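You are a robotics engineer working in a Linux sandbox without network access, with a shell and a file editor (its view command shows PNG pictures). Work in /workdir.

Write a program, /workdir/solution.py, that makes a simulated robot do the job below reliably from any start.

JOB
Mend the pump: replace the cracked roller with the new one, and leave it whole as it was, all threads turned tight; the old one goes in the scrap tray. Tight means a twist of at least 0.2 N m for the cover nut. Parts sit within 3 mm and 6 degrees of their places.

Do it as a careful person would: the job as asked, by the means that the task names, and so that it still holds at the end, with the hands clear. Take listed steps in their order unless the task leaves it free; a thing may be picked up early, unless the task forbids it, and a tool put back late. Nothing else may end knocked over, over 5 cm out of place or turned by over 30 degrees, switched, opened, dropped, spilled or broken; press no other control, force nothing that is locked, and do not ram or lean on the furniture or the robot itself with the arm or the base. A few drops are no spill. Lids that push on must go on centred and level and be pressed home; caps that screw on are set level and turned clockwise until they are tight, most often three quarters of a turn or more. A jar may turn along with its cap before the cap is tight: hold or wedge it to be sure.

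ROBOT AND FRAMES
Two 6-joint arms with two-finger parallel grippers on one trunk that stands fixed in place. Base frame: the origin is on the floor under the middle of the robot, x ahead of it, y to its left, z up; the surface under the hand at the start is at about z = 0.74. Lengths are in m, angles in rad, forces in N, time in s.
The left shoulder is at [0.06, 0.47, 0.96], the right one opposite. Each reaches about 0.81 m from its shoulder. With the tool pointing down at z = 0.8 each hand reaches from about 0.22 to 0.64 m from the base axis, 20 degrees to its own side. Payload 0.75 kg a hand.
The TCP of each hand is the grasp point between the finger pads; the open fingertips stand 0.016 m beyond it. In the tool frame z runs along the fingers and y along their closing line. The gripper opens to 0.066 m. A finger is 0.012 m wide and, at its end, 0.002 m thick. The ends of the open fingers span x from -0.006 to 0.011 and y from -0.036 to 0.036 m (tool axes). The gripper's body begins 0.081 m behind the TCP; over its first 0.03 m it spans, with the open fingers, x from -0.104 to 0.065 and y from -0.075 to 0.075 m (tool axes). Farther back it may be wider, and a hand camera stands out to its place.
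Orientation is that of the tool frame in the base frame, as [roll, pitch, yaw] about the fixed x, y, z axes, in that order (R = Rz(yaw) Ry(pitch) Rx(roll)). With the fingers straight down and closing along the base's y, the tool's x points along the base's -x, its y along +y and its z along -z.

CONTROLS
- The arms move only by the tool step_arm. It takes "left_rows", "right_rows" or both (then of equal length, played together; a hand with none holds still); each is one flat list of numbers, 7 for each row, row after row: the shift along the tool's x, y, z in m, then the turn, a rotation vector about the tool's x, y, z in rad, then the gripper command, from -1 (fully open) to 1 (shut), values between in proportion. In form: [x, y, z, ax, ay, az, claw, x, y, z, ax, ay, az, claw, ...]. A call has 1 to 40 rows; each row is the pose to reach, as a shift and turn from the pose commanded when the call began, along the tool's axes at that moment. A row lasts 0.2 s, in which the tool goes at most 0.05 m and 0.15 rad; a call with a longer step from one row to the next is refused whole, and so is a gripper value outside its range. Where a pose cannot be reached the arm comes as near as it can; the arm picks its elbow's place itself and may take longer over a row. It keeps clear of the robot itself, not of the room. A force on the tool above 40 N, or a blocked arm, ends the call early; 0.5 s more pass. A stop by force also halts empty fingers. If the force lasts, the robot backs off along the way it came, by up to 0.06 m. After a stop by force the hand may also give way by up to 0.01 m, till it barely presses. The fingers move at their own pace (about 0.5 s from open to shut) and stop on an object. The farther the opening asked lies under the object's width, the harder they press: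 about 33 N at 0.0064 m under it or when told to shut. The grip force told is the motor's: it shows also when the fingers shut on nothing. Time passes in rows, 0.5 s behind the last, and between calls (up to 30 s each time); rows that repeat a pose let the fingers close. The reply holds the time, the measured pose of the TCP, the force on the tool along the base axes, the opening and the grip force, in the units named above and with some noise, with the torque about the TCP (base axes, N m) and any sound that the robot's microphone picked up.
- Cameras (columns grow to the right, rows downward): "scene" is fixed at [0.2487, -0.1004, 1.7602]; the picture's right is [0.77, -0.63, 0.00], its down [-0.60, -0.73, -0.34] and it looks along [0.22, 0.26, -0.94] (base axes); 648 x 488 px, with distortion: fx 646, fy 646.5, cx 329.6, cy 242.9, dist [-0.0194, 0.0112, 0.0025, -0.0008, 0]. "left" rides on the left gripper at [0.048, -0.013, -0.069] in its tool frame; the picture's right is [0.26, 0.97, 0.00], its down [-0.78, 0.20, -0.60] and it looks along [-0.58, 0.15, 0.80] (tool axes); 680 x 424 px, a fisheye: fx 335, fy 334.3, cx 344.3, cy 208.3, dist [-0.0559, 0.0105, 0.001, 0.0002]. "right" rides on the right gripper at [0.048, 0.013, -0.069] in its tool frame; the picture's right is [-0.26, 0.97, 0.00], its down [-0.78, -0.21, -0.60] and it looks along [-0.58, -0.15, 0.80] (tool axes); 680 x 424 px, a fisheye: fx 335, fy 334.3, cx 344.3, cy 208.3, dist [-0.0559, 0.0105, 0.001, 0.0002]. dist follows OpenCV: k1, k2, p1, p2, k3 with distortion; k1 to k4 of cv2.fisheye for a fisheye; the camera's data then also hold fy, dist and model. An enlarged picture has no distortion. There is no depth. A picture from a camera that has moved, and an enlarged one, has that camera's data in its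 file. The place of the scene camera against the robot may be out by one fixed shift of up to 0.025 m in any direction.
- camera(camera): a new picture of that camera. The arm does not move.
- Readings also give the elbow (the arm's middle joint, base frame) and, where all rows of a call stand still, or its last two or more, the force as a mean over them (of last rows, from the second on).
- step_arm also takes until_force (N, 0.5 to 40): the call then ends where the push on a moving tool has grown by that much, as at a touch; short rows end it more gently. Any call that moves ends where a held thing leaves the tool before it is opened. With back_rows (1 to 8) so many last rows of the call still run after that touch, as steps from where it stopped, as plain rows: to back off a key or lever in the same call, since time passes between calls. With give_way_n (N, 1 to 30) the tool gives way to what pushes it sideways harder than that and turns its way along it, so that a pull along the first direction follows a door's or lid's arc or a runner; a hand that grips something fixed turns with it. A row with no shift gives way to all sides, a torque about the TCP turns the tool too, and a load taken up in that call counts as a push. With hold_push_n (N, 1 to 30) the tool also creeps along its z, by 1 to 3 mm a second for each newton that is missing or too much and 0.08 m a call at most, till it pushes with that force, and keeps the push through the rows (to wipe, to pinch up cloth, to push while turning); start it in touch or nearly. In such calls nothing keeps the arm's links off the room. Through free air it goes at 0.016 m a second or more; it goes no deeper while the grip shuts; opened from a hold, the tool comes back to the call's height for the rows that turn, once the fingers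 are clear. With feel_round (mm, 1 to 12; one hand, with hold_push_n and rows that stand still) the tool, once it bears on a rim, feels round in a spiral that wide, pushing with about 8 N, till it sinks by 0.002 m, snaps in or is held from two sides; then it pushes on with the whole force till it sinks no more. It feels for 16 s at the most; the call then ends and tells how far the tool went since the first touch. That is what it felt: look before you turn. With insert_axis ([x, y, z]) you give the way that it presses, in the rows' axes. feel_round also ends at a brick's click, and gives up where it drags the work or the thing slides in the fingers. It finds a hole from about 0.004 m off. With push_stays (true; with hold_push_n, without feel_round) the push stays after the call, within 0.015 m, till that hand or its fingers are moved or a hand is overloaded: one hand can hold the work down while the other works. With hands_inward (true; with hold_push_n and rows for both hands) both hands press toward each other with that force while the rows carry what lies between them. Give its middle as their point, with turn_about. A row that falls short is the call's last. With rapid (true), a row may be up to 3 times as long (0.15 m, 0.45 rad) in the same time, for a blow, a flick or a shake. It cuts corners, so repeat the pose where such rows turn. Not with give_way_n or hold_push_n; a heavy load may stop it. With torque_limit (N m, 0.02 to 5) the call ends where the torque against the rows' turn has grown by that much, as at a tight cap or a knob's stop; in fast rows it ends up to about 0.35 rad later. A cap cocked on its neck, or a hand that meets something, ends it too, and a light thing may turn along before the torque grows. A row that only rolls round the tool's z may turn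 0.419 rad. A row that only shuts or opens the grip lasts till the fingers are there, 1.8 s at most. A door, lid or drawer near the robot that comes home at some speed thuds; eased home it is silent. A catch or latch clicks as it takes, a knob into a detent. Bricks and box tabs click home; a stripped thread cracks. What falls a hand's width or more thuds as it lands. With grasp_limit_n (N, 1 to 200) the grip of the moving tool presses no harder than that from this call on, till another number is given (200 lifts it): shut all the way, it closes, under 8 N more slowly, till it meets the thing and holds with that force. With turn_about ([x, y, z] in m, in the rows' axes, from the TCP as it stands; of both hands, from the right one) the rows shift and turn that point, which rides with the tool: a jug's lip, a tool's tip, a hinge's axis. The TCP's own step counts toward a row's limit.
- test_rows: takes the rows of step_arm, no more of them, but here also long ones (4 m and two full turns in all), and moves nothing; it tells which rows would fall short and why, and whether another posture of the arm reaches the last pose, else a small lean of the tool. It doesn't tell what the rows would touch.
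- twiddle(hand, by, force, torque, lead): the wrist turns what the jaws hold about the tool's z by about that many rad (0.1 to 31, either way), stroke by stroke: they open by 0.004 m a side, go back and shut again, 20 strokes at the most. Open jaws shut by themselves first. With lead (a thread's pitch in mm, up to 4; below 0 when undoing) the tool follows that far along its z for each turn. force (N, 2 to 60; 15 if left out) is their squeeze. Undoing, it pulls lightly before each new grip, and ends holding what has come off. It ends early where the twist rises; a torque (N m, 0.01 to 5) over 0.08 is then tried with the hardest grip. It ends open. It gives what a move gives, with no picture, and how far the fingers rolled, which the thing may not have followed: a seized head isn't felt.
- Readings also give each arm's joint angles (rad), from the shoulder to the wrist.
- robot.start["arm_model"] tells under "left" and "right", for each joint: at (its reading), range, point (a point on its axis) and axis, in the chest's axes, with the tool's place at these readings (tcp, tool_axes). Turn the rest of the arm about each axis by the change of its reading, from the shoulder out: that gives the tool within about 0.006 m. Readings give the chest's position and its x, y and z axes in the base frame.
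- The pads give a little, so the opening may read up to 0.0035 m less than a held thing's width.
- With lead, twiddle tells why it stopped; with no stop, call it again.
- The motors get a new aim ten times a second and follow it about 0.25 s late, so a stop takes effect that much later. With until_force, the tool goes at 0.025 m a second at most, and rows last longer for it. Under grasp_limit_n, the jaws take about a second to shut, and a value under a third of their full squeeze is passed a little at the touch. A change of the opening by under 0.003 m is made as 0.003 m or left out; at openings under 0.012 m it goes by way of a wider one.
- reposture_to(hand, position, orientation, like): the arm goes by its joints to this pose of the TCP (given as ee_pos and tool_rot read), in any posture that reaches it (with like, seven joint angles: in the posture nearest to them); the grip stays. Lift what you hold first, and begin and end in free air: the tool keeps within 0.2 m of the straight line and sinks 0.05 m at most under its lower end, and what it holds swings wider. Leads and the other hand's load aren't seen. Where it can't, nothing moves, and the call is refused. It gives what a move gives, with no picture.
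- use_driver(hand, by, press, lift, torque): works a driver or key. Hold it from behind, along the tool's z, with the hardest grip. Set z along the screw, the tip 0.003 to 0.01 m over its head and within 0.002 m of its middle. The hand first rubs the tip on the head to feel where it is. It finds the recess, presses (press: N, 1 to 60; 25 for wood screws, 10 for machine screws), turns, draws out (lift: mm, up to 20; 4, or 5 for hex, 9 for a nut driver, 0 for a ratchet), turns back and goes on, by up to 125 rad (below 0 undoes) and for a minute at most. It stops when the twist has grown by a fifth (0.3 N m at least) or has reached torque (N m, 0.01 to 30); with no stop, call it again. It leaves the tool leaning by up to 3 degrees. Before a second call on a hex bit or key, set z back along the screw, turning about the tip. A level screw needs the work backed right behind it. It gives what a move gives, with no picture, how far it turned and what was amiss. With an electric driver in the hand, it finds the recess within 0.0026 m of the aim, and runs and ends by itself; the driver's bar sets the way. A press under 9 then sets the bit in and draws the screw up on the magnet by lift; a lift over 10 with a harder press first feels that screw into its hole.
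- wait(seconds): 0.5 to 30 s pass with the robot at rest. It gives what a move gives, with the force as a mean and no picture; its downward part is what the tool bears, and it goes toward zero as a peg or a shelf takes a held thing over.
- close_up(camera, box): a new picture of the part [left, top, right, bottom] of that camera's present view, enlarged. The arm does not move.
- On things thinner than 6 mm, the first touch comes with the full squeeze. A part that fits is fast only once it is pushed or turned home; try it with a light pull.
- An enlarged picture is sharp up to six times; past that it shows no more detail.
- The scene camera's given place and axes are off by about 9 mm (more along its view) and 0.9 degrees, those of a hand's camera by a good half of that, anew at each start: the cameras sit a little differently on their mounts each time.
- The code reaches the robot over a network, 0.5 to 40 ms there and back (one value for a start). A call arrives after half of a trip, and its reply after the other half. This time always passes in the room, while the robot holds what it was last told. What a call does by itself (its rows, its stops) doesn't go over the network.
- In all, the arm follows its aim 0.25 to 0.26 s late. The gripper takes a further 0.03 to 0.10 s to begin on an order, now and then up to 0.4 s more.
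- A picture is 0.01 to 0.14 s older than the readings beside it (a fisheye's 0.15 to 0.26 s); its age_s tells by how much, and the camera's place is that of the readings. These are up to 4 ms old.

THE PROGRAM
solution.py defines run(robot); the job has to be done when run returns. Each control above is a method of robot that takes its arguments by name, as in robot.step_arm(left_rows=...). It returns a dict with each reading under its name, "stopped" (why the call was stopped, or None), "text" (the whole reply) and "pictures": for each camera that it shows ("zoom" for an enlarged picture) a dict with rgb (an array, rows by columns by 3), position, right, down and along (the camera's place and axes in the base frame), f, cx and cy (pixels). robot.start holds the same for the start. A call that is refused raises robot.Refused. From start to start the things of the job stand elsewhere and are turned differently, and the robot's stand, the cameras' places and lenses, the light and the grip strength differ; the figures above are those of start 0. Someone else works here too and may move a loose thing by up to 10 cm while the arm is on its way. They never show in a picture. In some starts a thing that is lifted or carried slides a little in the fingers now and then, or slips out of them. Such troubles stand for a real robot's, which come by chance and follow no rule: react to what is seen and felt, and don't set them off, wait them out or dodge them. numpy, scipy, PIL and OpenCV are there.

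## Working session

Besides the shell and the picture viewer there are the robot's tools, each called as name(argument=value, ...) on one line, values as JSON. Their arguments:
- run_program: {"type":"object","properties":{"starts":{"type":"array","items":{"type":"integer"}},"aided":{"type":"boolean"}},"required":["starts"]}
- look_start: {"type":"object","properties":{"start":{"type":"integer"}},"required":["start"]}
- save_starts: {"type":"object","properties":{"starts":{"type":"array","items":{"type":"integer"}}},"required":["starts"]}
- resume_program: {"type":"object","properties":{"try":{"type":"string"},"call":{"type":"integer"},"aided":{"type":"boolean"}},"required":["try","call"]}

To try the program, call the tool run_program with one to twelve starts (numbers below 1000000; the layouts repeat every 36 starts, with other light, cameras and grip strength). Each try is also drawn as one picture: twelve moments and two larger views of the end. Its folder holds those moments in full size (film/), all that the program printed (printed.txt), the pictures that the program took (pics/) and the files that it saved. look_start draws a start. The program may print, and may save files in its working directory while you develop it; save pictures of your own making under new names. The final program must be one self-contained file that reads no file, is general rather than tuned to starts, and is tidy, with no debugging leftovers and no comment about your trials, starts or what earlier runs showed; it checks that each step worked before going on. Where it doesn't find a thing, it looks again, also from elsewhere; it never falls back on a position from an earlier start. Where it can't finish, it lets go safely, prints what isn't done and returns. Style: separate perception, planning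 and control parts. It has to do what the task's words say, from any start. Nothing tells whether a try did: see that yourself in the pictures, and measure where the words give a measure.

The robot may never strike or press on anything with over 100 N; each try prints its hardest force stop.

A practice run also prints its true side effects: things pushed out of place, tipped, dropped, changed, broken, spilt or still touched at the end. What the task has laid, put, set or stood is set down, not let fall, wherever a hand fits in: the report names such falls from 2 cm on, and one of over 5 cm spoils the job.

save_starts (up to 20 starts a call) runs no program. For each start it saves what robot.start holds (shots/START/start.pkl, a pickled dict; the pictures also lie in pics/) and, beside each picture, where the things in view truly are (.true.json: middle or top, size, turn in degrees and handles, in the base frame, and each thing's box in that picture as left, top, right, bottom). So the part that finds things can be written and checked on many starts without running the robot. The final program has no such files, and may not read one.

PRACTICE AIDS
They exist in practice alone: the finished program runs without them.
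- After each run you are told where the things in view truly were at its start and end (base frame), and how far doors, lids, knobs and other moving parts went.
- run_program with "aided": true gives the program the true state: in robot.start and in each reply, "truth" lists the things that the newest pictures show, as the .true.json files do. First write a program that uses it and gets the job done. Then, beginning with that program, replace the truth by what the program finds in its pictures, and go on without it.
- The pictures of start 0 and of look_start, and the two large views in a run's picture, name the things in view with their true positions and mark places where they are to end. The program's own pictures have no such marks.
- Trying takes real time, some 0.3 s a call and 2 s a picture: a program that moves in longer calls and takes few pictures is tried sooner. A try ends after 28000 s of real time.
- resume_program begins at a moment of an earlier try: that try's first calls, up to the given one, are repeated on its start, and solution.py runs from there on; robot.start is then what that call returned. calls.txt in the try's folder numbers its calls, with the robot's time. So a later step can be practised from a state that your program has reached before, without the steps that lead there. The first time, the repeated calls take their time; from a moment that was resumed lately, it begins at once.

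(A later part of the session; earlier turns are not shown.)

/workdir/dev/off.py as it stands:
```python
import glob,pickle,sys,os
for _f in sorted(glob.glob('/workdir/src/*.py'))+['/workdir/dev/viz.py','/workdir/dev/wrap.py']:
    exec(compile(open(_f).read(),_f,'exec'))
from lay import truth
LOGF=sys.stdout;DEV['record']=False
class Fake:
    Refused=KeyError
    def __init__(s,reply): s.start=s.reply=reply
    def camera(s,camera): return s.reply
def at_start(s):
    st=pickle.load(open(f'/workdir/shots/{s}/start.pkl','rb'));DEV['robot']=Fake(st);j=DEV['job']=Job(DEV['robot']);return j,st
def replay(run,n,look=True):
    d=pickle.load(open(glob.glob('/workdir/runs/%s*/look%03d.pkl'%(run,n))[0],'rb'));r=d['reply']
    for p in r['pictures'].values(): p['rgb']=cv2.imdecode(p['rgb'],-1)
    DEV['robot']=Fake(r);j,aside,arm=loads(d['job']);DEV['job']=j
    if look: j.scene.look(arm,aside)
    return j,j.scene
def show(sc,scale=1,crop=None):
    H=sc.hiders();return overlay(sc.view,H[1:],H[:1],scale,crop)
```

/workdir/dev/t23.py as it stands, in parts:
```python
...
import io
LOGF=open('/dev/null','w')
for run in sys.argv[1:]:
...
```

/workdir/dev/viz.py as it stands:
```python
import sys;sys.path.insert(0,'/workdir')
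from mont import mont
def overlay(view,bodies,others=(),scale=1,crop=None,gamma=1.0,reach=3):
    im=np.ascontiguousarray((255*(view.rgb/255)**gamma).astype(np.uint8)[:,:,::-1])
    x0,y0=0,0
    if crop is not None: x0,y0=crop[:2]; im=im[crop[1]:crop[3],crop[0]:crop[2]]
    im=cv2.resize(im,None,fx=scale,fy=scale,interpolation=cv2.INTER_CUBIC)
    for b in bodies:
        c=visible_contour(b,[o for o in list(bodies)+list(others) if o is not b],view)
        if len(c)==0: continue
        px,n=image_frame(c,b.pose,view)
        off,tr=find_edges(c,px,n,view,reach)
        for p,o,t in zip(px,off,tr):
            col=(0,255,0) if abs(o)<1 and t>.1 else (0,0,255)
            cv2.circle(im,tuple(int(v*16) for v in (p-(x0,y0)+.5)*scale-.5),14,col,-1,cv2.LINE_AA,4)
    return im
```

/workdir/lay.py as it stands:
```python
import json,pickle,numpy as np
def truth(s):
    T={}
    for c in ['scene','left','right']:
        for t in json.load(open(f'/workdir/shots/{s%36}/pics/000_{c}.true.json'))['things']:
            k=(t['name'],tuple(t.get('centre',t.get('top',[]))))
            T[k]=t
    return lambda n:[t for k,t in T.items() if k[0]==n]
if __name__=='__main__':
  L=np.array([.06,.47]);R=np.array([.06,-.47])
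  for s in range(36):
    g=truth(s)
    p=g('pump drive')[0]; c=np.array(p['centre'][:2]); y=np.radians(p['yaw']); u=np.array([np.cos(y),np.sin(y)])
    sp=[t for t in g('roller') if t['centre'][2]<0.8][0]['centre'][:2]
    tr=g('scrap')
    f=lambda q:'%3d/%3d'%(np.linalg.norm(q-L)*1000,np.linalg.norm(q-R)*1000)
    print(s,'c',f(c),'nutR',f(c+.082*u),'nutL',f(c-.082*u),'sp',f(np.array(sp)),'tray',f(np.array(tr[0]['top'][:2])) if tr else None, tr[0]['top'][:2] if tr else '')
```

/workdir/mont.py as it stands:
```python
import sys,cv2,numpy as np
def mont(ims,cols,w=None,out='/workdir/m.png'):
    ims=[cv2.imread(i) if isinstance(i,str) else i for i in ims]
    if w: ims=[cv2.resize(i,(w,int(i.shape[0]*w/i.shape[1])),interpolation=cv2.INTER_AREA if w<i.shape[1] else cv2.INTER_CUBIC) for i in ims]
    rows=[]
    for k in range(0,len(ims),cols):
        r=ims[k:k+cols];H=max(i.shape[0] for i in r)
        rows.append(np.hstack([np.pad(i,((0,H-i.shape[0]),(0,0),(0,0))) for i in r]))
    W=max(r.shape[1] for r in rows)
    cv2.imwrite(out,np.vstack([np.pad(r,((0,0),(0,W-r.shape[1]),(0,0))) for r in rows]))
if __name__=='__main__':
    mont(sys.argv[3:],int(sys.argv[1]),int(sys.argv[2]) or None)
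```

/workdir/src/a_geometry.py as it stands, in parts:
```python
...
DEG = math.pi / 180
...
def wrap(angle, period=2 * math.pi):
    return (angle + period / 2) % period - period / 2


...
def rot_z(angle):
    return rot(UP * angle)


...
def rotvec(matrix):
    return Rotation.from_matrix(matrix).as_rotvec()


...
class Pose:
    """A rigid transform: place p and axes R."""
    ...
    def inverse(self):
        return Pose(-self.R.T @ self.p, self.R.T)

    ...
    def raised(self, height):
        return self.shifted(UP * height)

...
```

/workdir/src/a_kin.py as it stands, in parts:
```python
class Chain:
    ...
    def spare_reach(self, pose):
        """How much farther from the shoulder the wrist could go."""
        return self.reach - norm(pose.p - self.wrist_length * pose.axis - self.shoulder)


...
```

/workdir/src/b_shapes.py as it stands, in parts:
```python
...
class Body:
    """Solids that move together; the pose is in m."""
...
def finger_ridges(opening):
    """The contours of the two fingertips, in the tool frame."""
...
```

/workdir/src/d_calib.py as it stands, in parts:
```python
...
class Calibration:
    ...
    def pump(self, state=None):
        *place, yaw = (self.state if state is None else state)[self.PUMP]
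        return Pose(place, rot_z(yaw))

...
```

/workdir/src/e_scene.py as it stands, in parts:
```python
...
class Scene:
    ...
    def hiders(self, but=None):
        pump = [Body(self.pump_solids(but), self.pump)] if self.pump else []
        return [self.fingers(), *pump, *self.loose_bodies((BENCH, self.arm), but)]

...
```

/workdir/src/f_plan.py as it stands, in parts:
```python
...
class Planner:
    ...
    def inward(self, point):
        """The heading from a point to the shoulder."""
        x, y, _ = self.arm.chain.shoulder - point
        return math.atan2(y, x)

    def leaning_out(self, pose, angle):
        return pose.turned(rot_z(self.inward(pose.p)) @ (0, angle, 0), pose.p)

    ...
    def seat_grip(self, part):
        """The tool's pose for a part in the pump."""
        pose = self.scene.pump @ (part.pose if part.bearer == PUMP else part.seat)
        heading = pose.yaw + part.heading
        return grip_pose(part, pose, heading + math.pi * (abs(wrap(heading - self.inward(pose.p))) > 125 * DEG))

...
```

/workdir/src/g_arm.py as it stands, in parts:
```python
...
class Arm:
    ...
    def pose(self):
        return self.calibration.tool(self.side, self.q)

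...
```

```bash
cd /workdir/dev; cat ../src/a_kin.py; cat > t24.py <<'E'
from off import *
for s in range(36):
    j,st=at_start(s);T=truth(s);p=T('pump drive')[0] if isinstance(T('pump drive'),list) else T('pump drive')
    sc=j.scene;sc.pump=Pose(p['centre'][:2]+[.75],rot_z(p['yaw']*DEG))
    out=[]
    for h in (j.left,j.right):
        g=h.plan.seat_grip(sc.nuts[1]).raised(.006)
        lean=next(l for l in range(60) if h.arm.chain.spare_reach(h.plan.leaning_out(g,l*DEG))>.012)
        out.append('%s spare %4.0f lean %2d delta %4.0f'%(h.arm.side,h.arm.chain.spare_reach(g)*1000,lean,wrap(sc.pump.yaw+math.pi-h.plan.inward(g.p))/DEG))
    c=j.left.arm.chain.spare_reach(j.left.plan.seat_grip(sc.cover).raised(.025))
    if 'lean  0' not in out[0]: print(s,*out,'cover %.0f'%(c*1000))
E
python3 t24.py; sed -n 60,135p ../runs/025_start71/log.txt | grep -v "look\|fit" | cut -c1-140
```

```text
class Chain:
    """The kinematics of one arm, from the model that the robot gives."""

    def __init__(self, model, chest):
        self.used = [j for j, axis in enumerate(model["axis"]) if norm(axis) > 0]
        self.at = np.array(model["at"])[self.used]
        self.range = np.array(model["range"])[self.used]
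        self.points = chest(np.array(model["point"])[self.used])
        self.axes = unit(np.array(model["axis"])[self.used] @ chest.R.T)
        self.tool = chest @ Pose(model["tcp"], rot(rotvec(np.array(model["tool_axes"]).T)))
        self.shoulder = self.points[1]
        self.reach = norm(self.points[2] - self.points[1]) + norm(self.points[4] - self.points[2])
        self.wrist_length = norm(self.tool.p - self.points[4])

    def forward(self, q):
        """The tool's pose and the Jacobian (shift, turn) at joint angles q."""
        turns = Rotation.from_rotvec(self.axes * (q - self.at)[:, None]).as_matrix()
        p, R, points, axes = np.zeros(3), np.eye(3), [], []
        for point, axis, turn in zip(self.points, self.axes, turns):
            points.append(R @ point + p)
            axes.append(R @ axis)
            p, R = p + R @ (point - turn @ point), R @ turn
        pose = Pose(p, R) @ self.tool
        return pose, np.vstack([np.cross(axes, pose.p - np.array(points)).T, np.array(axes).T])

    def inverse(self, target, q):
        """The joint angles near q that give the pose, or come nearest to it."""
        for _ in range(30):
            pose, jacobian = self.forward(q)
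            miss = difference(target, pose)
            if np.abs(miss).max() < 1e-6:
                break
            damping = 1e-7 + 0.05 * miss[:3] @ miss[:3]
            step = np.linalg.solve(jacobian.T @ jacobian + damping * np.eye(6), jacobian.T @ miss)
            q = q + step / max(1.0, np.abs(step).max() / 0.4)
        return q

    def spare_reach(self, pose):
        """How much farther from the shoulder the wrist could go."""
        return self.reach - norm(pose.p - self.wrist_length * pose.axis - self.shoulder)


def difference(a, b):
    """Shift and turn that take pose b to pose a."""
    return np.concatenate([a.p - b.p, rotvec(a.R @ b.R.T)])


def nudged(pose, change, pivot):
    return pose.turned(change[3:], pivot).shifted(change[:3])


def spread(shift, turn, axes=np.eye(3)):
    """A covariance of shift and turn from their sizes along and about the given axes."""
    frame = np.kron(np.eye(2), axes)
    return frame @ np.diag(np.concatenate([np.ones(3) * shift, np.ones(3) * turn]) ** 2) @ frame.T
8 left spare  -20 lean 10 delta  -14 right spare  -23 lean 11 delta -114 cover 36
11 left spare    8 lean  2 delta  -56 right spare  -69 lean 24 delta -153 cover 29
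12 left spare  -12 lean  7 delta  -19 right spare   32 lean  0 delta -126 cover 42
 v off [ 7.2 -8.3  0.5] z 124.9 F [ 9.9 -8.6  4.7] w 24.3
= slide_needed -> [-8.8  9.6 -0. ]
> slide_pump [-8.8  9.6 -0. ] t=163
 ~ settle 7s [ 1.1 -0.1  1.4] [-0.4 -0.3  0.1]
 ~ settle 6s [ 1.  -0.4  1.6] [-0.2 -0.3  0.1]
 v off [ 7.3 -8.6  0.7] z 124.7 F [ 22.2 -17.8   1.7] w 24.3
MISHAP Mishap('the pump does not come nearer') t=188
> search t=190
STEP 1 bring the pump within reach t=193.9
= slide_needed -> [-8.2  8.8  0. ]
> slide_pump [-8.2  8.8  0. ] t=194
 ~ settle 7s [ 0.6 -0.3  1.4] [-0.1 -0.   0. ]
 ! t=211.2 stopped in row 1 (left hand): the force on the tool passed its limit at 40 N (the readings are from after the stop); the commande
MISHAP Mishap('stopped in row 1 (left hand): the force on the tool passed its limit at 40 N (the readings are from after the stop); the comm
> search t=213
STEP 1 bring the pump within reach t=217.0
= slide_needed -> [-7.5  8.   0. ]
> slide_pump [-7.5  8.   0. ] t=217
 ~ settle 7s [ 1.  -1.1  1.8] [-0.4 -0.5  0.3]
 ~ settle 6s [ 0.7 -0.9  1.6] [-0.4 -0.4  0.2]
 v off [ 5.7 -7.1  0.7] z 124.7 F [ 21.7 -19.3   4.8] w 24.3
= slide_needed -> [-8.2  8.8 -0. ]
> slide_pump [-8.2  8.8 -0. ] t=246
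 v off [ 7.1 -8.5  0.3] z 124.7 F [ 14.4 -15.   -4.4] w 24.0
= slide_needed -> [-8.2  8.8 -0. ]
> slide_pump [-8.2  8.8 -0. ] t=262
 ~ settle 7s [ 1.2 -0.9  1.4] [-0.4 -0.3  0.2]
 ~ settle 6s [ 0.5 -0.4  1.7] [-0.2 -0.2 -0. ]
 v off [ 5.8 -7.   0.4] z 124.9 F [ 21.4 -19.6   1.3] w 24.3
MISHAP Mishap('the pump does not come nearer') t=289
> search t=291
STEP 1 bring the pump within reach t=294.7
= slide_needed -> [-6.9  7.3  0. ]
> slide_pump [-6.9  7.3  0. ] t=295
 ~ settle 7s [ 1.  -1.7  1.8] [-0.5 -0.3  0.4]
 v off [ 4.  -4.9  0.3] z 124.5 F [ 18.3 -20.3   1.8] w 24.0
= slide_needed -> None
STEP 2 take off the left cover nut t=322.7
> unscrew left cover nut t=323
 ~ settle 8s [ 0.5 -0.4  1.6] [-0.4 -0.1  0.5]
  = offset_from_seat left cover nut -> [ 0.  -0.1 -0.2] TRUE [-81.   1. 100.] y-13 t0 | est [-82.   0. 100.] y0 t0.0
 = nut_height left cover nut -> 0.0000 TRUE [-81.   1. 100.] y-13 t0 | est [-82.   0. 100.] y0 t0.0
 ~ settle 8s [ 1.  -0.2  1.2] [ 0.  -0.5  0.1]
 ! t=359.9 stopped in row 2 (left hand): the force on the tool passed its limit at 40 N (the readings are from after the stop); the commande
 ~ settle 4s [-1.1  5.4  1.8] [0.9 0.6 0.8]
MISHAP Mishap('stopped in row 2 (left hand): the force on the tool passed its limit at 40 N (the readings are from after the stop); the comm
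> search t=361
STEP 2 take off the left cover nut t=366.3
> unscrew left cover nut t=366Traceback (most recent call last):
  File "/workdir/dev/t24.py", line 8, in <module>
    lean=next(l for l in range(60) if h.arm.chain.spare_reach(h.plan.leaning_out(g,l*DEG))>.012)
StopIteration
```

```bash
cd /workdir/dev; sed -i 's/lean=next(l for l in range(60) if h.arm.chain.spare_reach(h.plan.leaning_out(g,l\*DEG))>.012)/lean=next((l for l in range(60) if h.arm.chain.spare_reach(h.plan.leaning_out(g,l*DEG))>.012),99)/' t24.py; python3 t24.py; sed -n 12,58p ../runs/025_start71/log.txt | grep -v "fit" | cut -c1-110; cd ..; python3 - <<'E'
import sys;sys.path.insert(0,'dev')
from off import *
LOGF=open('/dev/null','w')
ims=[]
for n in (6,9,18,21):
    j,sc=replay('025_start71',n);ims.append(show(sc,1))
mont(ims,2,680)
E
```

```text
8 left spare  -20 lean 10 delta  -14 right spare  -23 lean 11 delta -114 cover 36
11 left spare    8 lean  2 delta  -56 right spare  -69 lean 24 delta -153 cover 29
12 left spare  -12 lean  7 delta  -19 right spare   32 lean  0 delta -126 cover 42
27 left spare    6 lean  2 delta   -8 right spare   -6 lean  6 delta -113 cover 64
28 left spare  -36 lean 14 delta   -8 right spare -151 lean 52 delta  -94 cover 23
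29 left spare   -8 lean  6 delta  -56 right spare   60 lean  0 delta -167 cover 13
35 left spare  -24 lean 11 delta  -19 right spare  -19 lean  9 delta -118 cover 31
 = see_on_bench scrap tray -> False 
 # look 2 True 1 0.93/686 d[ 4.9 -8.2  4.1] [-0.5 -1.1 -0. ]
 = see_on_bench new roller -> True TRUE [ 32. 143.   0.] y45 t0 | est [ 30.4 143.4  -0.1] y70 t0.1
 = see_on_bench scrap tray -> False 
 # look 3 True 1 0.93/645 d[-0.5  1.  -3.5] [0.  0.  0.1]
 = see_on_bench scrap tray -> False 
 # look 4 True 1 0.94/267 d[0.5 1.  0.5] [ 0.  0. -0.]
 = see_on_bench scrap tray -> False 
 # look 5 True 1 0.90/631 d[ 0.5 -1.  -0.2] [ 0.  -0.3 -0.2]
 = see_on_bench scrap tray -> True 
STEP 1 bring the pump within reach t=29.1
= slide_needed -> [-16.9  48.1  -0. ]
> slide_pump [-16.9  48.1  -0. ] t=29
 # look 6 True 1 0.79/369 d[ 2.1 -0.8  0. ] [-0.  -0.   0.2]
 ~ settle 7s [ 0.8 -0.8  1.8] [-0.3 -0.1  0.1]
 # look 7 True 1 0.92/277 d[0.2 0.6 0. ] [0. 0. 0.]
 ~ settle 6s [ 0.2 -1.4  2.1] [-0.5 -0.4  0.3]
 v off [ -2.2 -13.7   1.2] z 125.5 F [ 17.6 -22.3   5.8] w 24.0
 # look 8 True 3 0.95/328 d[ -8.6 -12.1   0.3] [  0.   -0.  -13.3]
= slide_needed -> [-19.   25.7   0. ]
> slide_pump [-19.   25.7   0. ] t=58
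 # look 9 True 1 0.87/416 d[0.7 1.  0.2] [-0.   0.1  0.1]
 ~ settle 7s [ 0.6 -0.8  1.6] [-0.3 -0.1  0. ]
 # look 10 True 1 0.91/276 d[0.2 0.5 0.1] [-0.  0.  0.]
 ~ settle 6s [ 0.6 -1.   1.6] [-0.3 -0.1  0.2]
 v off [  5.7 -10.    1.4] z 125.6 F [ 18.3 -19.8   5.1] w 24.3
 # look 11 True 2 0.87/291 d[ 21.3 -11.7   0.4] [ 0.  -0.   6.4]
= slide_needed -> [-17.8  19.    0. ]
> slide_pump [-17.8  19.    0. ] t=89
 # look 12 True 1 0.89/423 d[0.6 0.1 0.2] [ 0.   0.  -0.1]
 # look 13 True 1 0.93/270 d[ 0.2  0.3 -0. ] [0.  0.1 0.1]
 v off [ 13.  -15.4   0.8] z 125.2 F [ 19.1 -19.8  -2. ] w 24.3
 # look 14 True 1 0.83/427 d[-1.1 -0.8  0.8] [ 0.  -0.1 -0.5]
MISHAP Mishap('the pump does not come nearer') t=111
> search t=113
 # look 15 True 1 0.83/366 d[-2.  -0.6 -0.3] [0.1 0.  0.1]
STEP 1 bring the pump within reach t=116.9
= slide_needed -> [-14.2  15.4   0. ]
> slide_pump [-14.2  15.4   0. ] t=117
 # look 16 True 1 0.89/413 d[0.4 0.4 0.2] [-0.1  0.  -0.1]
 ~ settle 7s [ 1.3 -1.2  1.7] [-0.4 -0.5  0.5]
 # look 17 True 1 0.91/278 d[0.2 0.5 0. ] [-0.   0.1 -0. ]
 v off [ 6.7 -8.4  0.5] z 124.8 F [ 20.  -19.4   0.8] w 24.3
 # look 18 True 1 0.88/375 d[-0.4 -3.3  0.3] [0.1 0.  0.2]
= slide_needed -> [-8.1  8.8  0. ]
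['stopped', 'text', 'time_s', 'left_ee_pos', 'left_tool_rot', 'left_ft_force', 'left_mean force', 'left_ft_torque', 'left_gripper_width', 'left_gripper_force', 'left_joint angles', 'left_elbow', 'right_ee_pos', 'right_tool_rot', 'right_ft_force', 'right_mean force', 'right_ft_torque', 'right_gripper_width', 'right_gripper_force', 'right_joint angles', 'right_elbow', "left joints allow a turn about the tool's z of", 'chest position', 'chest axes', 'truth', 'pictures']
# look 1 True 1 0.79/369 d[ 2.1 -0.8  0. ] [-0.  -0.   0.2]
# look 2 True 1 0.87/416 d[0.7 1.  0.2] [-0.   0.1  0.1]
# look 3 True 1 0.88/375 d[-0.4 -3.3  0.3] [0.1 0.  0.2]
# look 4 True 1 0.85/453 d[1.6 1.2 0.5] [-0.  -0.1 -0.1]
```

View /workdir/m.png

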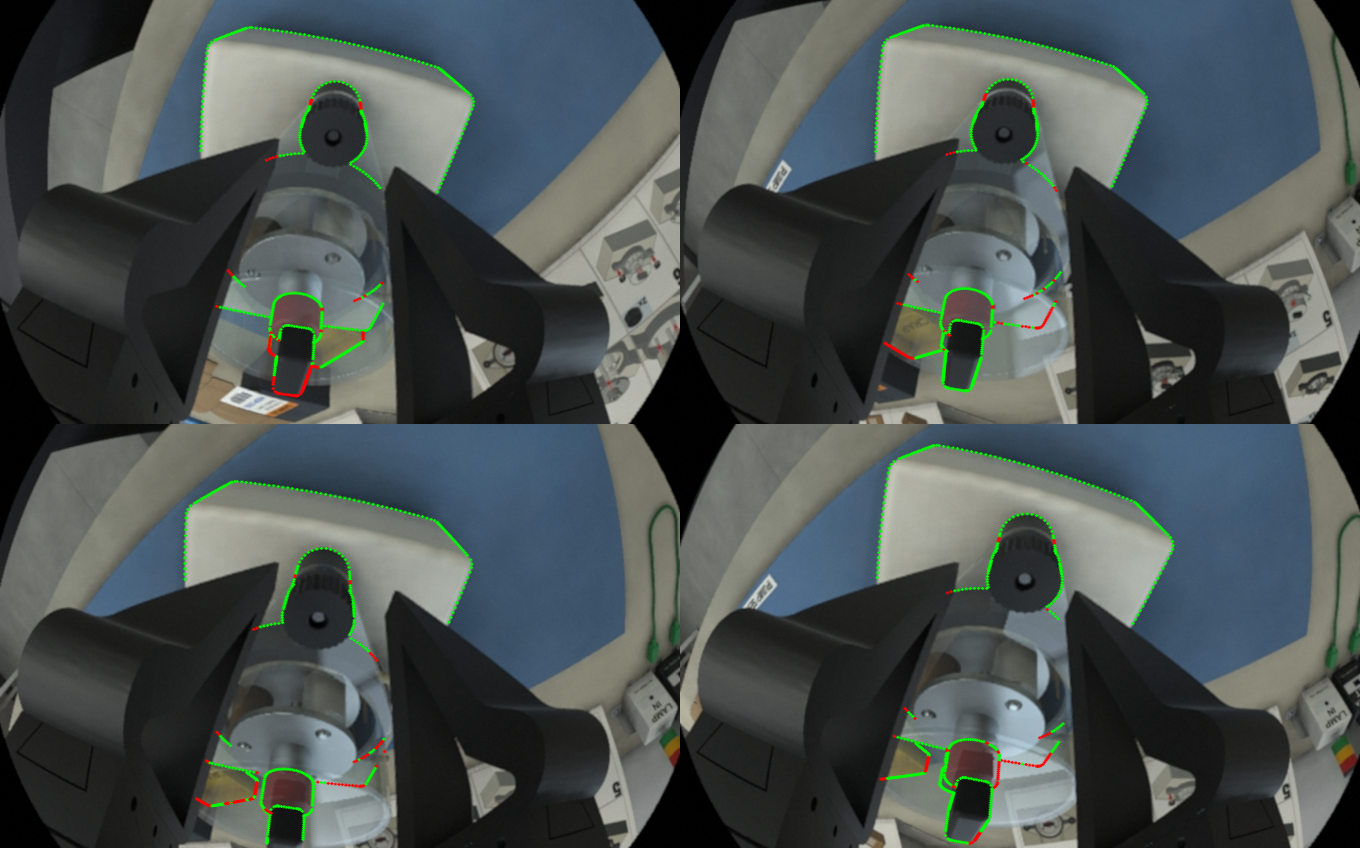

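```bash
cd /workdir/dev; cat > t22.py <<'E'
import pickle,numpy as np,sys
np.set_printoptions(precision=2,suppress=True,linewidth=200)
S=pickle.load(open('/workdir/runs/%s/sends.pkl'%sys.argv[1],'rb'))
f=lambda v:' '.join('%4.0f'%x for x in v)
for a,b in zip(sys.argv[2::2],sys.argv[3::2]):
  for s in S:
    if float(a)<s[1]<float(b): print('%.1f q %s | lead %s | sag %s | F %s w %.1f'%(s[1],f(s[3][:5]*1000),f((s[2]-s[3])[:5]*1000),f(s[6][:3]*1000),f(s[4]),s[8]*1000))
  print()
E
python3 t22.py 025_start71 196 212 345 360
```

```text
197.0 q  748  246 1607  -29 1254 | lead   -3   14  -15   -4   -1 | sag   -4   12  -18 | F   -2    2   -1 w 36.3
198.9 q  748  313 1679  -28 1115 | lead    2    7   13   -7  -17 | sag   -4   12  -18 | F    0    0    2 w 36.3
200.5 q  749  327 1736  -30 1033 | lead    1    8   11   -6  -14 | sag   -0   -3   10 | F    1    1    2 w 36.3
201.8 q  746  353 1764  -25  969 | lead   -2   16    5   -8   -4 | sag   -1   -2    8 | F   -2    2   13 w 36.3
202.7 q  747  354 1762  -27  973 | lead   -2   19   -1   -7   -4 | sag    0    5    1 | F   -4    4   11 w 36.3
203.7 q  747  355 1761  -27  973 | lead   -1   22   -1   -8   -3 | sag    0    8    2 | F   -5    5   12 w 36.3
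204.6 q  747  355 1761  -27  973 | lead   -1   25   -1   -8   -2 | sag    1   11    2 | F   -6    5   15 w 36.3
205.6 q  747  359 1756  -27  981 | lead   -0   25    4   -8   -8 | sag    1   15    2 | F   -6    7   18 w 36.3
206.5 q  747  359 1755  -26  981 | lead    1   27   12   -9  -11 | sag    2   14    7 | F   -4    5   21 w 36.3
207.4 q  747  359 1755  -28  981 | lead    1   28   13   -8  -11 | sag    3   16    9 | F   -4    4   23 w 36.3
208.6 q  747  358 1757  -28  979 | lead    0   32   13   -9  -10 | sag    3   18   10 | F   -4    4   25 w 36.3
209.5 q  747  358 1757  -28  979 | lead   -0   34   13   -9  -10 | sag    2   21    9 | F   -7    6   23 w 36.3
210.4 q  746  358 1757  -25  978 | lead    1   37   13  -12  -10 | sag    2   24   10 | F   -6    5   25 w 36.3
211.2 q  756  356 1757  -18  983 | lead    0    0    0    0    0 | sag    3   26   10 | F   -3    2    4 w 31.8

356.4 q  744  342 1782  -33  987 | lead   23   30   14   12   -5 | sag   16   28   17 | F   -2    6   21 w 31.8
357.6 q  744  342 1783  -34  987 | lead   23   43   11   21   -2 | sag   16   28   17 | F   -5    8   26 w 31.8
358.5 q  743  343 1781  -31  988 | lead   30   48    5   19  -11 | sag   21   33   14 | F   -8   11   29 w 31.8
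359.9 q  744  342 1781  -35  993 | lead    0    0    0    0    0 | sag   28   38    9 | F   -2    2    7 w 31.5
```

```bash
cd /workdir; grep -H mount runs/025_*/log.txt | sed 's/runs.025_//;s/.log.txt//' | tr '\n' ' '; for s in 71 64 47 44 38 60 42 54 41 37 62 70; do echo -n "$s: "; grep -A3 "> set_down left cover nut" runs/025_start$s/log.txt | grep "v off" | tail -1 | cut -c1-70; echo; done; python3 - <<'E'
import sys;sys.path.insert(0,'dev')
from off import *
LOGF=open('/dev/null','w')
ims=[]
for r,n in (('025_start71',7),('025_start38',13)):
    j,sc=replay(r,n);m=sc.calibration.mounts['left'];print(r,m.p*1000,rotvec(m.R)/DEG,sc.pump.inverse()(sc.arm.pose.p)*1000)
    ims.append(overlay(sc.view,[Body(finger_ridges(sc.arm.opening),sc.arm.pose),sc.hiders()[1]],[],2,(170,20,510,330)))
mont(ims,2,680)
E
```

```text
start37:mount 1.00 start37: ! t=956.4 stopped in row 6 (left hand): the torque grew by the amount asked; the commanded pose is now the measured one None False w 23.9 F [-0.9  1.5  0.3] start37: ! t=1181.3 stopped in row 3 (left hand): the torque grew by the amount asked; the commanded pose is now the measured one None False w 24.1 F [ 1.  -0.6  0.3] start38:mount 1.00 start38: ! t=919.6 stopped in row 3 (left hand): the torque grew by the amount asked; the commanded pose is now the measured one None False w 24.3 F [ 1.7 -1.4 -0.2] start38: ! t=1129.5 stopped in row 3 (left hand): the torque grew by the amount asked; the commanded pose is now the measured one None False w 24.1 F [-0.1 -0.2  1.7] start41:mount 1.00 start41: ! t=1016.7 stopped in row 3 (left hand): the torque grew by the amount asked; the commanded pose is now the measured one None False w 24.6 F [-0.3  1.5 -0.7] start41: ! t=1220.3 stopped in row 6 (left hand): the torque grew by the amount asked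; the commanded pose is now the measured one None False w 24.2 F [ 1.5 -0.5 -0.5] start42:mount 0.97 start44:mount 0.93 start44:mount 0.82 start44: ! t=1463.2 stopped in row 6 (left hand): the torque grew by the amount asked; the commanded pose is now the measured one None False w 24.0 F [ 3.7 -4.5  5.9] start44: ! t=1706.9 stopped in row 6 (left hand): the torque grew by the amount asked; the commanded pose is now the measured one None False w 24.3 F [-1.7  1.5  1.4] start47:mount 0.96 start54:mount 1.00 start54:mount 0.90 start54: ! t=1062.1 stopped in row 3 (left hand): the torque grew by the amount asked; the commanded pose is now the measured one None False w 23.9 F [-2.9  4.3 -0.5] start54: ! t=1267.3 stopped in row 6 (left hand): the torque grew by the amount asked; the commanded pose is now the measured one None False w 23.9 F [-0.5 -0.5  0.7] start60:mount 0.99 start60: ! t=1095.3 stopped in row 3 (left hand): the torque grew by the amount asked; the commanded pose is now the measured one None False w 24.4 F [ 0.1  1.  -0.1] start60: ! t=1307.9 stopped in row 3 (left hand): the torque grew by the amount asked; the commanded pose is now the measured one None False w 24.4 F [-0.3 -0.2  0.6] start62:mount 1.00 start62: ! t=943.2 stopped in row 3 (left hand): the torque grew by the amount asked; the commanded pose is now the measured one None False w 24.0 F [ 0.3 -1.2  1.4] start62: ! t=1203.2 stopped in row 3 (left hand): the torque grew by the amount asked; the commanded pose is now the measured one None False w 24.3 F [ 0.8 -0.9  0.8] start64:mount 1.00 start70:mount 0.97 start70: ! t=867.3 stopped in row 3 (left hand): the torque grew by the amount asked; the commanded pose is now the measured one None False w 23.9 F [ 1.4 -2.1  1. ] start70: ! t=1061.5 stopped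 in row 3 (left hand): the torque grew by the amount asked; the commanded pose is now the measured one None False w 23.9 F [1.  0.2 0.9] start71:mount 0.78 71: 
64: 
47: 
44:   v off [ 3.8 -1.1  4.3] z 23.8 F [0.3 0.1 5.8] w 23.9

38:   v off [-0.8  0.5  5.1] z 21.6 F [-6.9  6.8 27.3] w 24.1

60:   v off [-1.3  0.6  3.6] z 21.9 F [-6.6  4.  17.9] w 24.4

42:   v off [ 0.4 -0.7  5.9] z 20.9 F [-6.6  3.5 23.9] w 24.5

54:   v off [ 2.  -1.5  3.9] z 22.2 F [-1.2  0.7  8. ] w 24.1

41:   v off [-0.2 -0.3  4.1] z 22.5 F [-7.3  4.4  9.9] w 24.2

37:   v off [-0.5  0.6  3.4] z 21.7 F [-2.8  1.6  9.8] w 23.9

62:   v off [-0.5  0.2  4.2] z 21.9 F [-10.2   5.3  31. ] w 24.0

70:   v off [-0.4  0.2  3.3] z 22.2 F [-7.4  4.  18.1] w 23.9

['stopped', 'text', 'time_s', 'left_ee_pos', 'left_tool_rot', 'left_ft_force', 'left_ft_torque', 'left_gripper_width', 'left_gripper_force', 'left_joint angles', 'left_elbow', 'right_ee_pos', 'right_tool_rot', 'right_ft_force', 'right_ft_torque', 'right_gripper_width', 'right_gripper_force', 'right_joint angles', 'right_elbow', "left joints allow a turn about the tool's z of", 'chest position', 'chest axes', 'truth', 'pictures']
# look 1 True 1 0.92/277 d[0.2 0.6 0. ] [0. 0. 0.]
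025_start71 [ 50.9  -6.2 -65. ] [-31.4 -24.3  73.6] [-80.4   0.4 124.3]
# look 2 True 1 0.84/104 d[ 0.1  1.  -0.8] [ 0.1  0.  -0.1]
025_start38 [ 46.1 -11.8 -68.8] [-31.4 -24.1  72.2] [  21.2 -134.    60.4]
```

View /workdir/m.png

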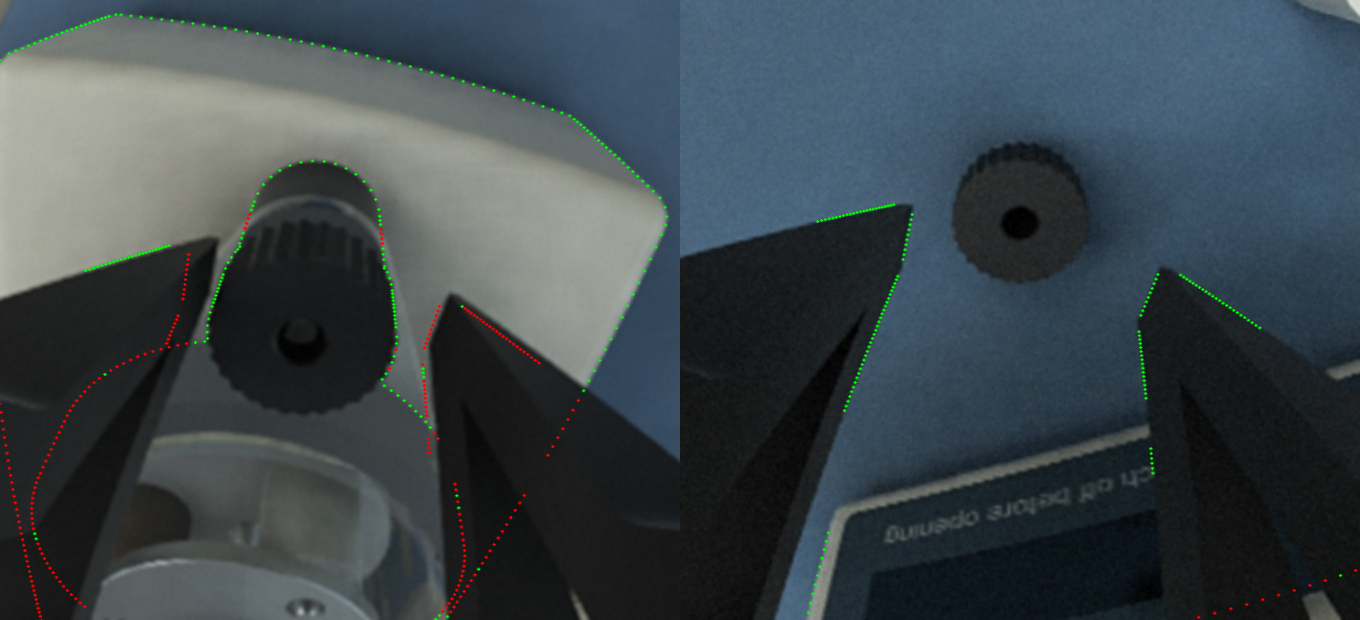

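```bash
cd /workdir; cat src/d_calib.py; ls runs/025_start71/pics | head -4; ls runs/025_start44/pics | grep zoom; python3 mont.py 3 500 $(ls runs/025_start71/pics/*zoom.png runs/025_start44/pics/*zoom.png runs/025_start54/pics/*zoom.png runs/025_start47/pics/*zoom.png)
```

```text
# ============================================================================ perception: where the hands truly are

BOARD_LEVEL = 0.75


class Calibration:
    """A Kalman filter over the errors of both arms and cameras and the place of the pump.

    For each arm: six joint offsets, the sag of three joints and six errors of the camera's mount.
    For the pump: x, y, z and yaw.
    """
    ARM = {"left": slice(0, 15), "right": slice(15, 30)}
    PUMP = slice(30, 34)
    FINGERTIP = np.array([0.0, 0.0, 10 * MM])
    LOCAL_DOUBT = spread(0.5 * MM, 0.12 * DEG)

    def __init__(self, chains):
        self.chains, self.mounts = chains, {}
        arm = np.diag(np.array([1.5 * DEG] * 6 + [0.02] * 3 + [0.3 * MM] * 3 + [0.4 * DEG] * 3) ** 2)
        self.state, self.doubt = np.zeros(34), np.zeros((34, 34))
        self.state[32], self.doubt[32, 32] = BOARD_LEVEL, (6 * MM) ** 2
        for part in self.ARM.values():
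            self.doubt[part, part] = arm

    def joint_errors(self, side, q, state=None):
        values = (self.state if state is None else state)[self.ARM[side]]
        lever = self.chains[side].forward(q)[1][2]
        errors = values[:6].copy()
        errors[[1, 2, 4]] += values[6:9] * (lever[[1, 2, 4]] - np.sign(lever[[1, 2, 4]]) * (0.45, 0.3, 0))
        return errors

    def tool(self, side, q, state=None):
        return self.chains[side].forward(q + self.joint_errors(side, q, state))[0]

    def camera(self, side, q, state=None):
        values = (self.state if state is None else state)[self.ARM[side]]
        return self.tool(side, q, state) @ nudged(self.mounts[side], values[9:], self.FINGERTIP)

    def pump(self, state=None):
        *place, yaw = (self.state if state is None else state)[self.PUMP]
        return Pose(place, rot_z(yaw))

    def doubt_pump(self, shift, turn, pose=None):
        """Allow for the pump having moved by about so much, from where it was or from this pose."""
        if pose:
            self.state = np.concatenate([self.state[:30], pose.p[:2], [self.state[32], pose.yaw]])
        self.doubt = self.doubt + np.diag(np.concatenate([np.zeros(30), [shift, shift, 0, turn]]) ** 2)

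    def expectation(self, side, q, pivot):
        """How the pump's seeming pose depends on the state, and the doubt about that pose."""
        camera, pump = self.camera(side, q), self.pump()
        local = pump.inverse()(pivot)
        slopes = np.zeros((6, 34))
        for k in np.r_[self.ARM[side], self.PUMP]:
            state = self.state + 1e-5 * (np.arange(34) == k)
            seeming = camera @ self.camera(side, q, state).inverse() @ self.pump(state)
            slopes[:, k] = np.concatenate([seeming(local) - pivot, rotvec(seeming.R @ pump.R.T)]) / 1e-5
        return slopes, slopes @ self.doubt @ slopes.T + self.LOCAL_DOUBT

    def learn(self, slopes, expected, fit):
        gain = self.doubt @ slopes.T @ np.linalg.inv(expected)
        self.state = self.state + gain @ fit.change
        self.doubt = self.doubt - gain @ (expected - fit.covariance) @ gain.T


def fit_mount(views, opening):
    """Where the camera truly sits on the gripper, from the fingertips in its views (posed in the tool frame)."""
    fingers = Body(finger_ridges(opening))
    eye = views[0].pose
    tries = [fit_body(Body(fingers.solids, Pose(shift)), [], views, spread(5 * MM, 0.4 * DEG), eye.p,
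                      (14, 10, 6, 4, 2, 2))
             for shift in [np.zeros(3)] + [eye.R @ d * 4.5 * MM for d in np.vstack([np.eye(3)[:2], -np.eye(3)[:2]])]]
    best = max(tries, key=lambda fit: fit.count)
    return best.pose.inverse() @ eye, best
000_left.json
000_left.png
000_right.json
000_right.png
005_zoom.json
005_zoom.png
614_zoom.json
614_zoom.png
```

View /workdir/m.png

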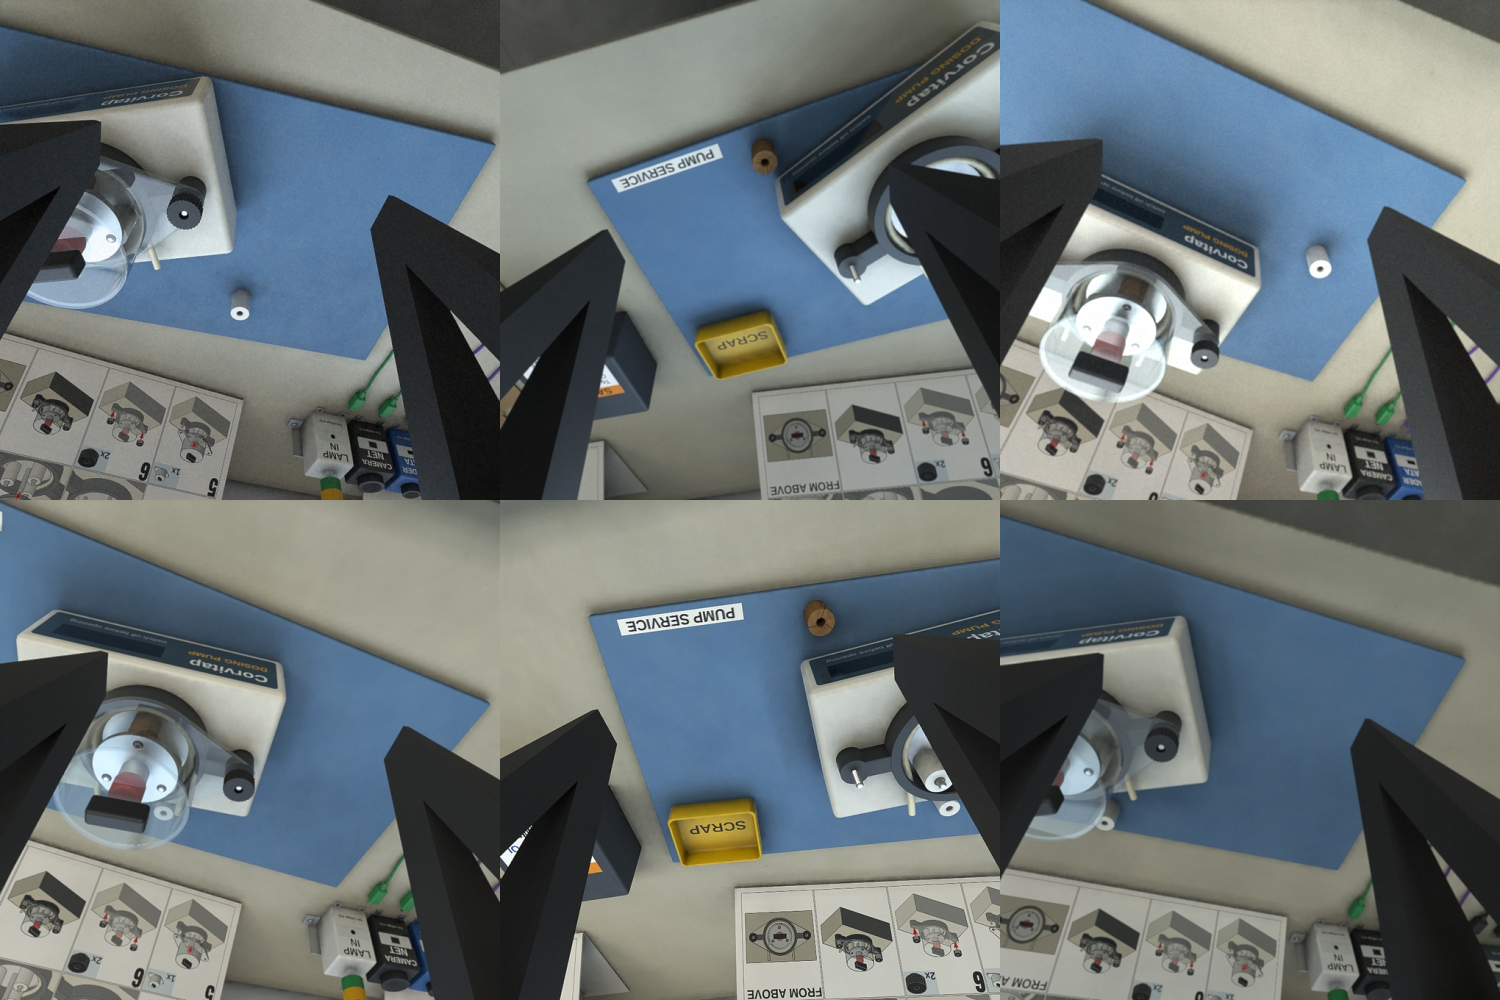

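```bash
cd /workdir; sed -n '150,160p' runs/025_start44/log.txt | grep -v "look\|fit\|offset" | cut -c1-120; cd dev; python3 t22.py 025_start44 484 499; cd ..; echo; sed -n '198,216p;244,290p;352,366p' runs/025_start60/log.txt | grep -v "look" | cut -c1-140
```

```text
 = nut_height right cover nut -> 0.0014 TRUE [ 82.  -0. 101.] y114 t0 | est [ 82.   -0.  101.4] y0 t0.0
 = nut_height right cover nut -> 0.0029 TRUE [ 82.  -0. 103.] y-134 t0 | est [ 82.   -0.  102.9] y0 t0.0
 ~ settle 6s [-1.5  1.5 -3.9] [ 0.5  0.4 -0.1]
MISHAP Mishap('the hand does not get to its place') t=498
> search t=499
492.2 q  850  939  695  -20 1528 | lead   -1  -19   17   -1  -10 | sag    0  -26   33 | F    3   -2   -0 w 31.4
493.3 q  849  936  698  -20 1529 | lead    0  -36   24   -0  -15 | sag    0  -26   33 | F    6   -8    0 w 31.4
494.2 q  850  929  709  -20 1522 | lead    1  -30    9    0   -8 | sag    0  -26   27 | F    1   -1   -2 w 31.4
495.1 q  850  931  704  -20 1524 | lead    1   -9    8    1   -9 | sag    1  -19   13 | F   -1    2   -0 w 31.4
496.1 q  850  932  689  -18 1530 | lead    1   -8   18   -1  -15 | sag    1  -19   11 | F   -6    6   -1 w 31.4
497.0 q  849  932  690  -19 1528 | lead    1   -5   25   -1  -12 | sag    1  -19   21 | F   -0    1    1 w 31.4
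497.9 q  850  943  692  -20 1538 | lead    0  -12   26    0  -21 | sag    1  -15   22 | F   -6    6   -1 w 31.4


  . fit new roller 0.81/140 d[ 0.3 -0.2  0. ] [-0.   0.1  0. ]
 = see_on_bench new roller -> True TRUE [ -2. 103.   0.] y81 t0 | est [ -0.6 102.8   0.1] y93 t0.1
 ~ settle 6s [-0.   1.2 -1.3] [ 0.1 -0.1  0. ]
 = hold new roller -> None TRUE [ -2. 103.   1.] y81 t0 | est [ -1.5 102.8   0.1] y93 t0.1
> park new roller t=564
 = parking new roller None -> [282.  144.  748.7] TRUE [ -3. 102.  21.] y81 t0 | est [ -2.  102.2  20.8] y93 t0.4
 > set_down new roller [280.9 144.3 782. ] t=564
  ! t=572.8 stopped in row 5 (left hand): the held thing left the tool; the commanded pose is now the measured one thud False w 0.0 F [-0.4 
MISHAP Mishap('stopped in row 5 (left hand): the held thing left the tool; the commanded pose is now the measured one') t=573
> search t=575
STEP 8 fit the new roller t=582.8
> take_from_bench new roller t=583
 > search new roller t=583
   . fit new roller 0.84/138 d[ 0.7  0.7 -0.1] [-0. -0. -0.]
  = see_on_bench new roller -> True TRUE [   6. -118.    0.] y-108 t0 | est [   5.9 -118.3   -0.1] y93 t0.0
  . fit new roller 0.94/161 d[-0.7  0.1 -0.3] [0.  0.1 0. ]
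 = see_on_bench roller plate -> True TRUE [-246.  116.   -0.] y-6 t0 | est [-245.1  116.3   -1. ] y-7 t0.1
  . fit roller plate 0.70/112 d[ 0.2 -0.3 -0.9] [-0.  -0.1 12.1]
 = see_on_bench roller plate -> True TRUE [-246.  116.   -0.] y-6 t0 | est [-244.9  116.5   -1.1] y-6 t0.1
 = hold roller plate -> None TRUE [-245.  116.    1.] y-6 t0 | est [-244.7  116.5   -1.1] y-6 t0.1
> put_in_pump roller plate t=642
 ! t=643.9 stopped in row 6 (left hand): the held thing left the tool; the commanded pose is now the measured one None False w 0.0 F [ 0.2  
MISHAP Mishap('stopped in row 6 (left hand): the held thing left the tool; the commanded pose is now the measured one') t=644
> search t=646
STEP 9 fit the roller plate t=651.3
> take_from_bench roller plate t=651
 > search roller plate t=651
  = see_on_bench roller plate -> False 
   . fit roller plate 0.82/196 d[-0.2 -1.6 -0.8] [ 0.   0.1 15.9]
  = see_on_bench roller plate -> True TRUE [-246.  114.   -0.] y-6 t0 | est [-245.3  116.3   -0.5] y109 t0.1
  . fit roller plate 0.71/143 d[-0.9 -0.7 -0.4] [ -0.    0.1 -10.1]
 = see_on_bench roller plate -> True TRUE [-246.  114.   -0.] y-6 t0 | est [-244.5  115.4   -0.1] y111 t0.1
  . fit roller plate 0.60/99 d[-0.1 -0.  -0.2] [ 0.1  0.1 13.8]
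 = see_on_bench roller plate -> False TRUE [-246.  114.   -0.] y-6 t0 | est [-244.5  115.4   -0.1] y111 t0.1
MISHAP Mishap('the roller plate is no longer where it was') t=672
> search t=674
STEP 9 fit the roller plate t=680.5
> take_from_bench roller plate t=680
 > search roller plate t=680
  = see_on_bench roller plate -> False 
   . fit roller plate 0.82/197 d[ 0.1  1.1 -0.8] [ 0.   0.1 15.8]
  = see_on_bench roller plate -> True TRUE [-246.  114.   -0.] y-6 t0 | est [-245.   116.3   -0.6] y109 t0.1
  . fit roller plate 0.71/144 d[-1.2 -0.4 -0.4] [ -0.1   0.  -22. ]
 = see_on_bench roller plate -> True TRUE [-246.  114.   -0.] y-6 t0 | est [-244.6  115.1   -0.2] y111 t0.1
  . fit roller plate 0.59/96 d[-0.4  0.4 -0.6] [-0.  -0.1 -9.9]
 = see_on_bench roller plate -> False TRUE [-246.  114.   -0.] y-6 t0 | est [-244.6  115.1   -0.2] y111 t0.1
MISHAP Mishap('the roller plate is no longer where it was') t=700
> search t=702
STEP 9 fit the roller plate t=709.3
> take_from_bench roller plate t=709
 > search roller plate t=709
  . fit cover 1.00/126 d[-0.4  0.  -0.2] [-0.1  0.   0.1]
 = see_on_bench cover -> True TRUE [-183.   21.   -0.] y72 t0 | est [-183.3   21.5    0.2] y72 t0.0
 = hold cover -> None TRUE [-183.   21.   -0.] y72 t0 | est [-183.6   21.6    0.2] y72 t0.0
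> put_in_pump cover t=816
 ! t=817.6 stopped in row 7 (left hand): the held thing left the tool; the commanded pose is now the measured one thud False w 0.0 F [ 1.3 -
MISHAP Mishap('stopped in row 7 (left hand): the held thing left the tool; the commanded pose is now the measured one') t=818
> search t=820
STEP 11 fit the cover t=823.8
> take_from_bench cover t=824
 > search cover t=824
   . fit cover 0.30/24 d[-3.  -6.6 -0.1] [-0.  -0.  -1.5]
   . fit cover 0.44/49 d[-17.6  -1.5  -0. ] [-0.  0. 13.]
```

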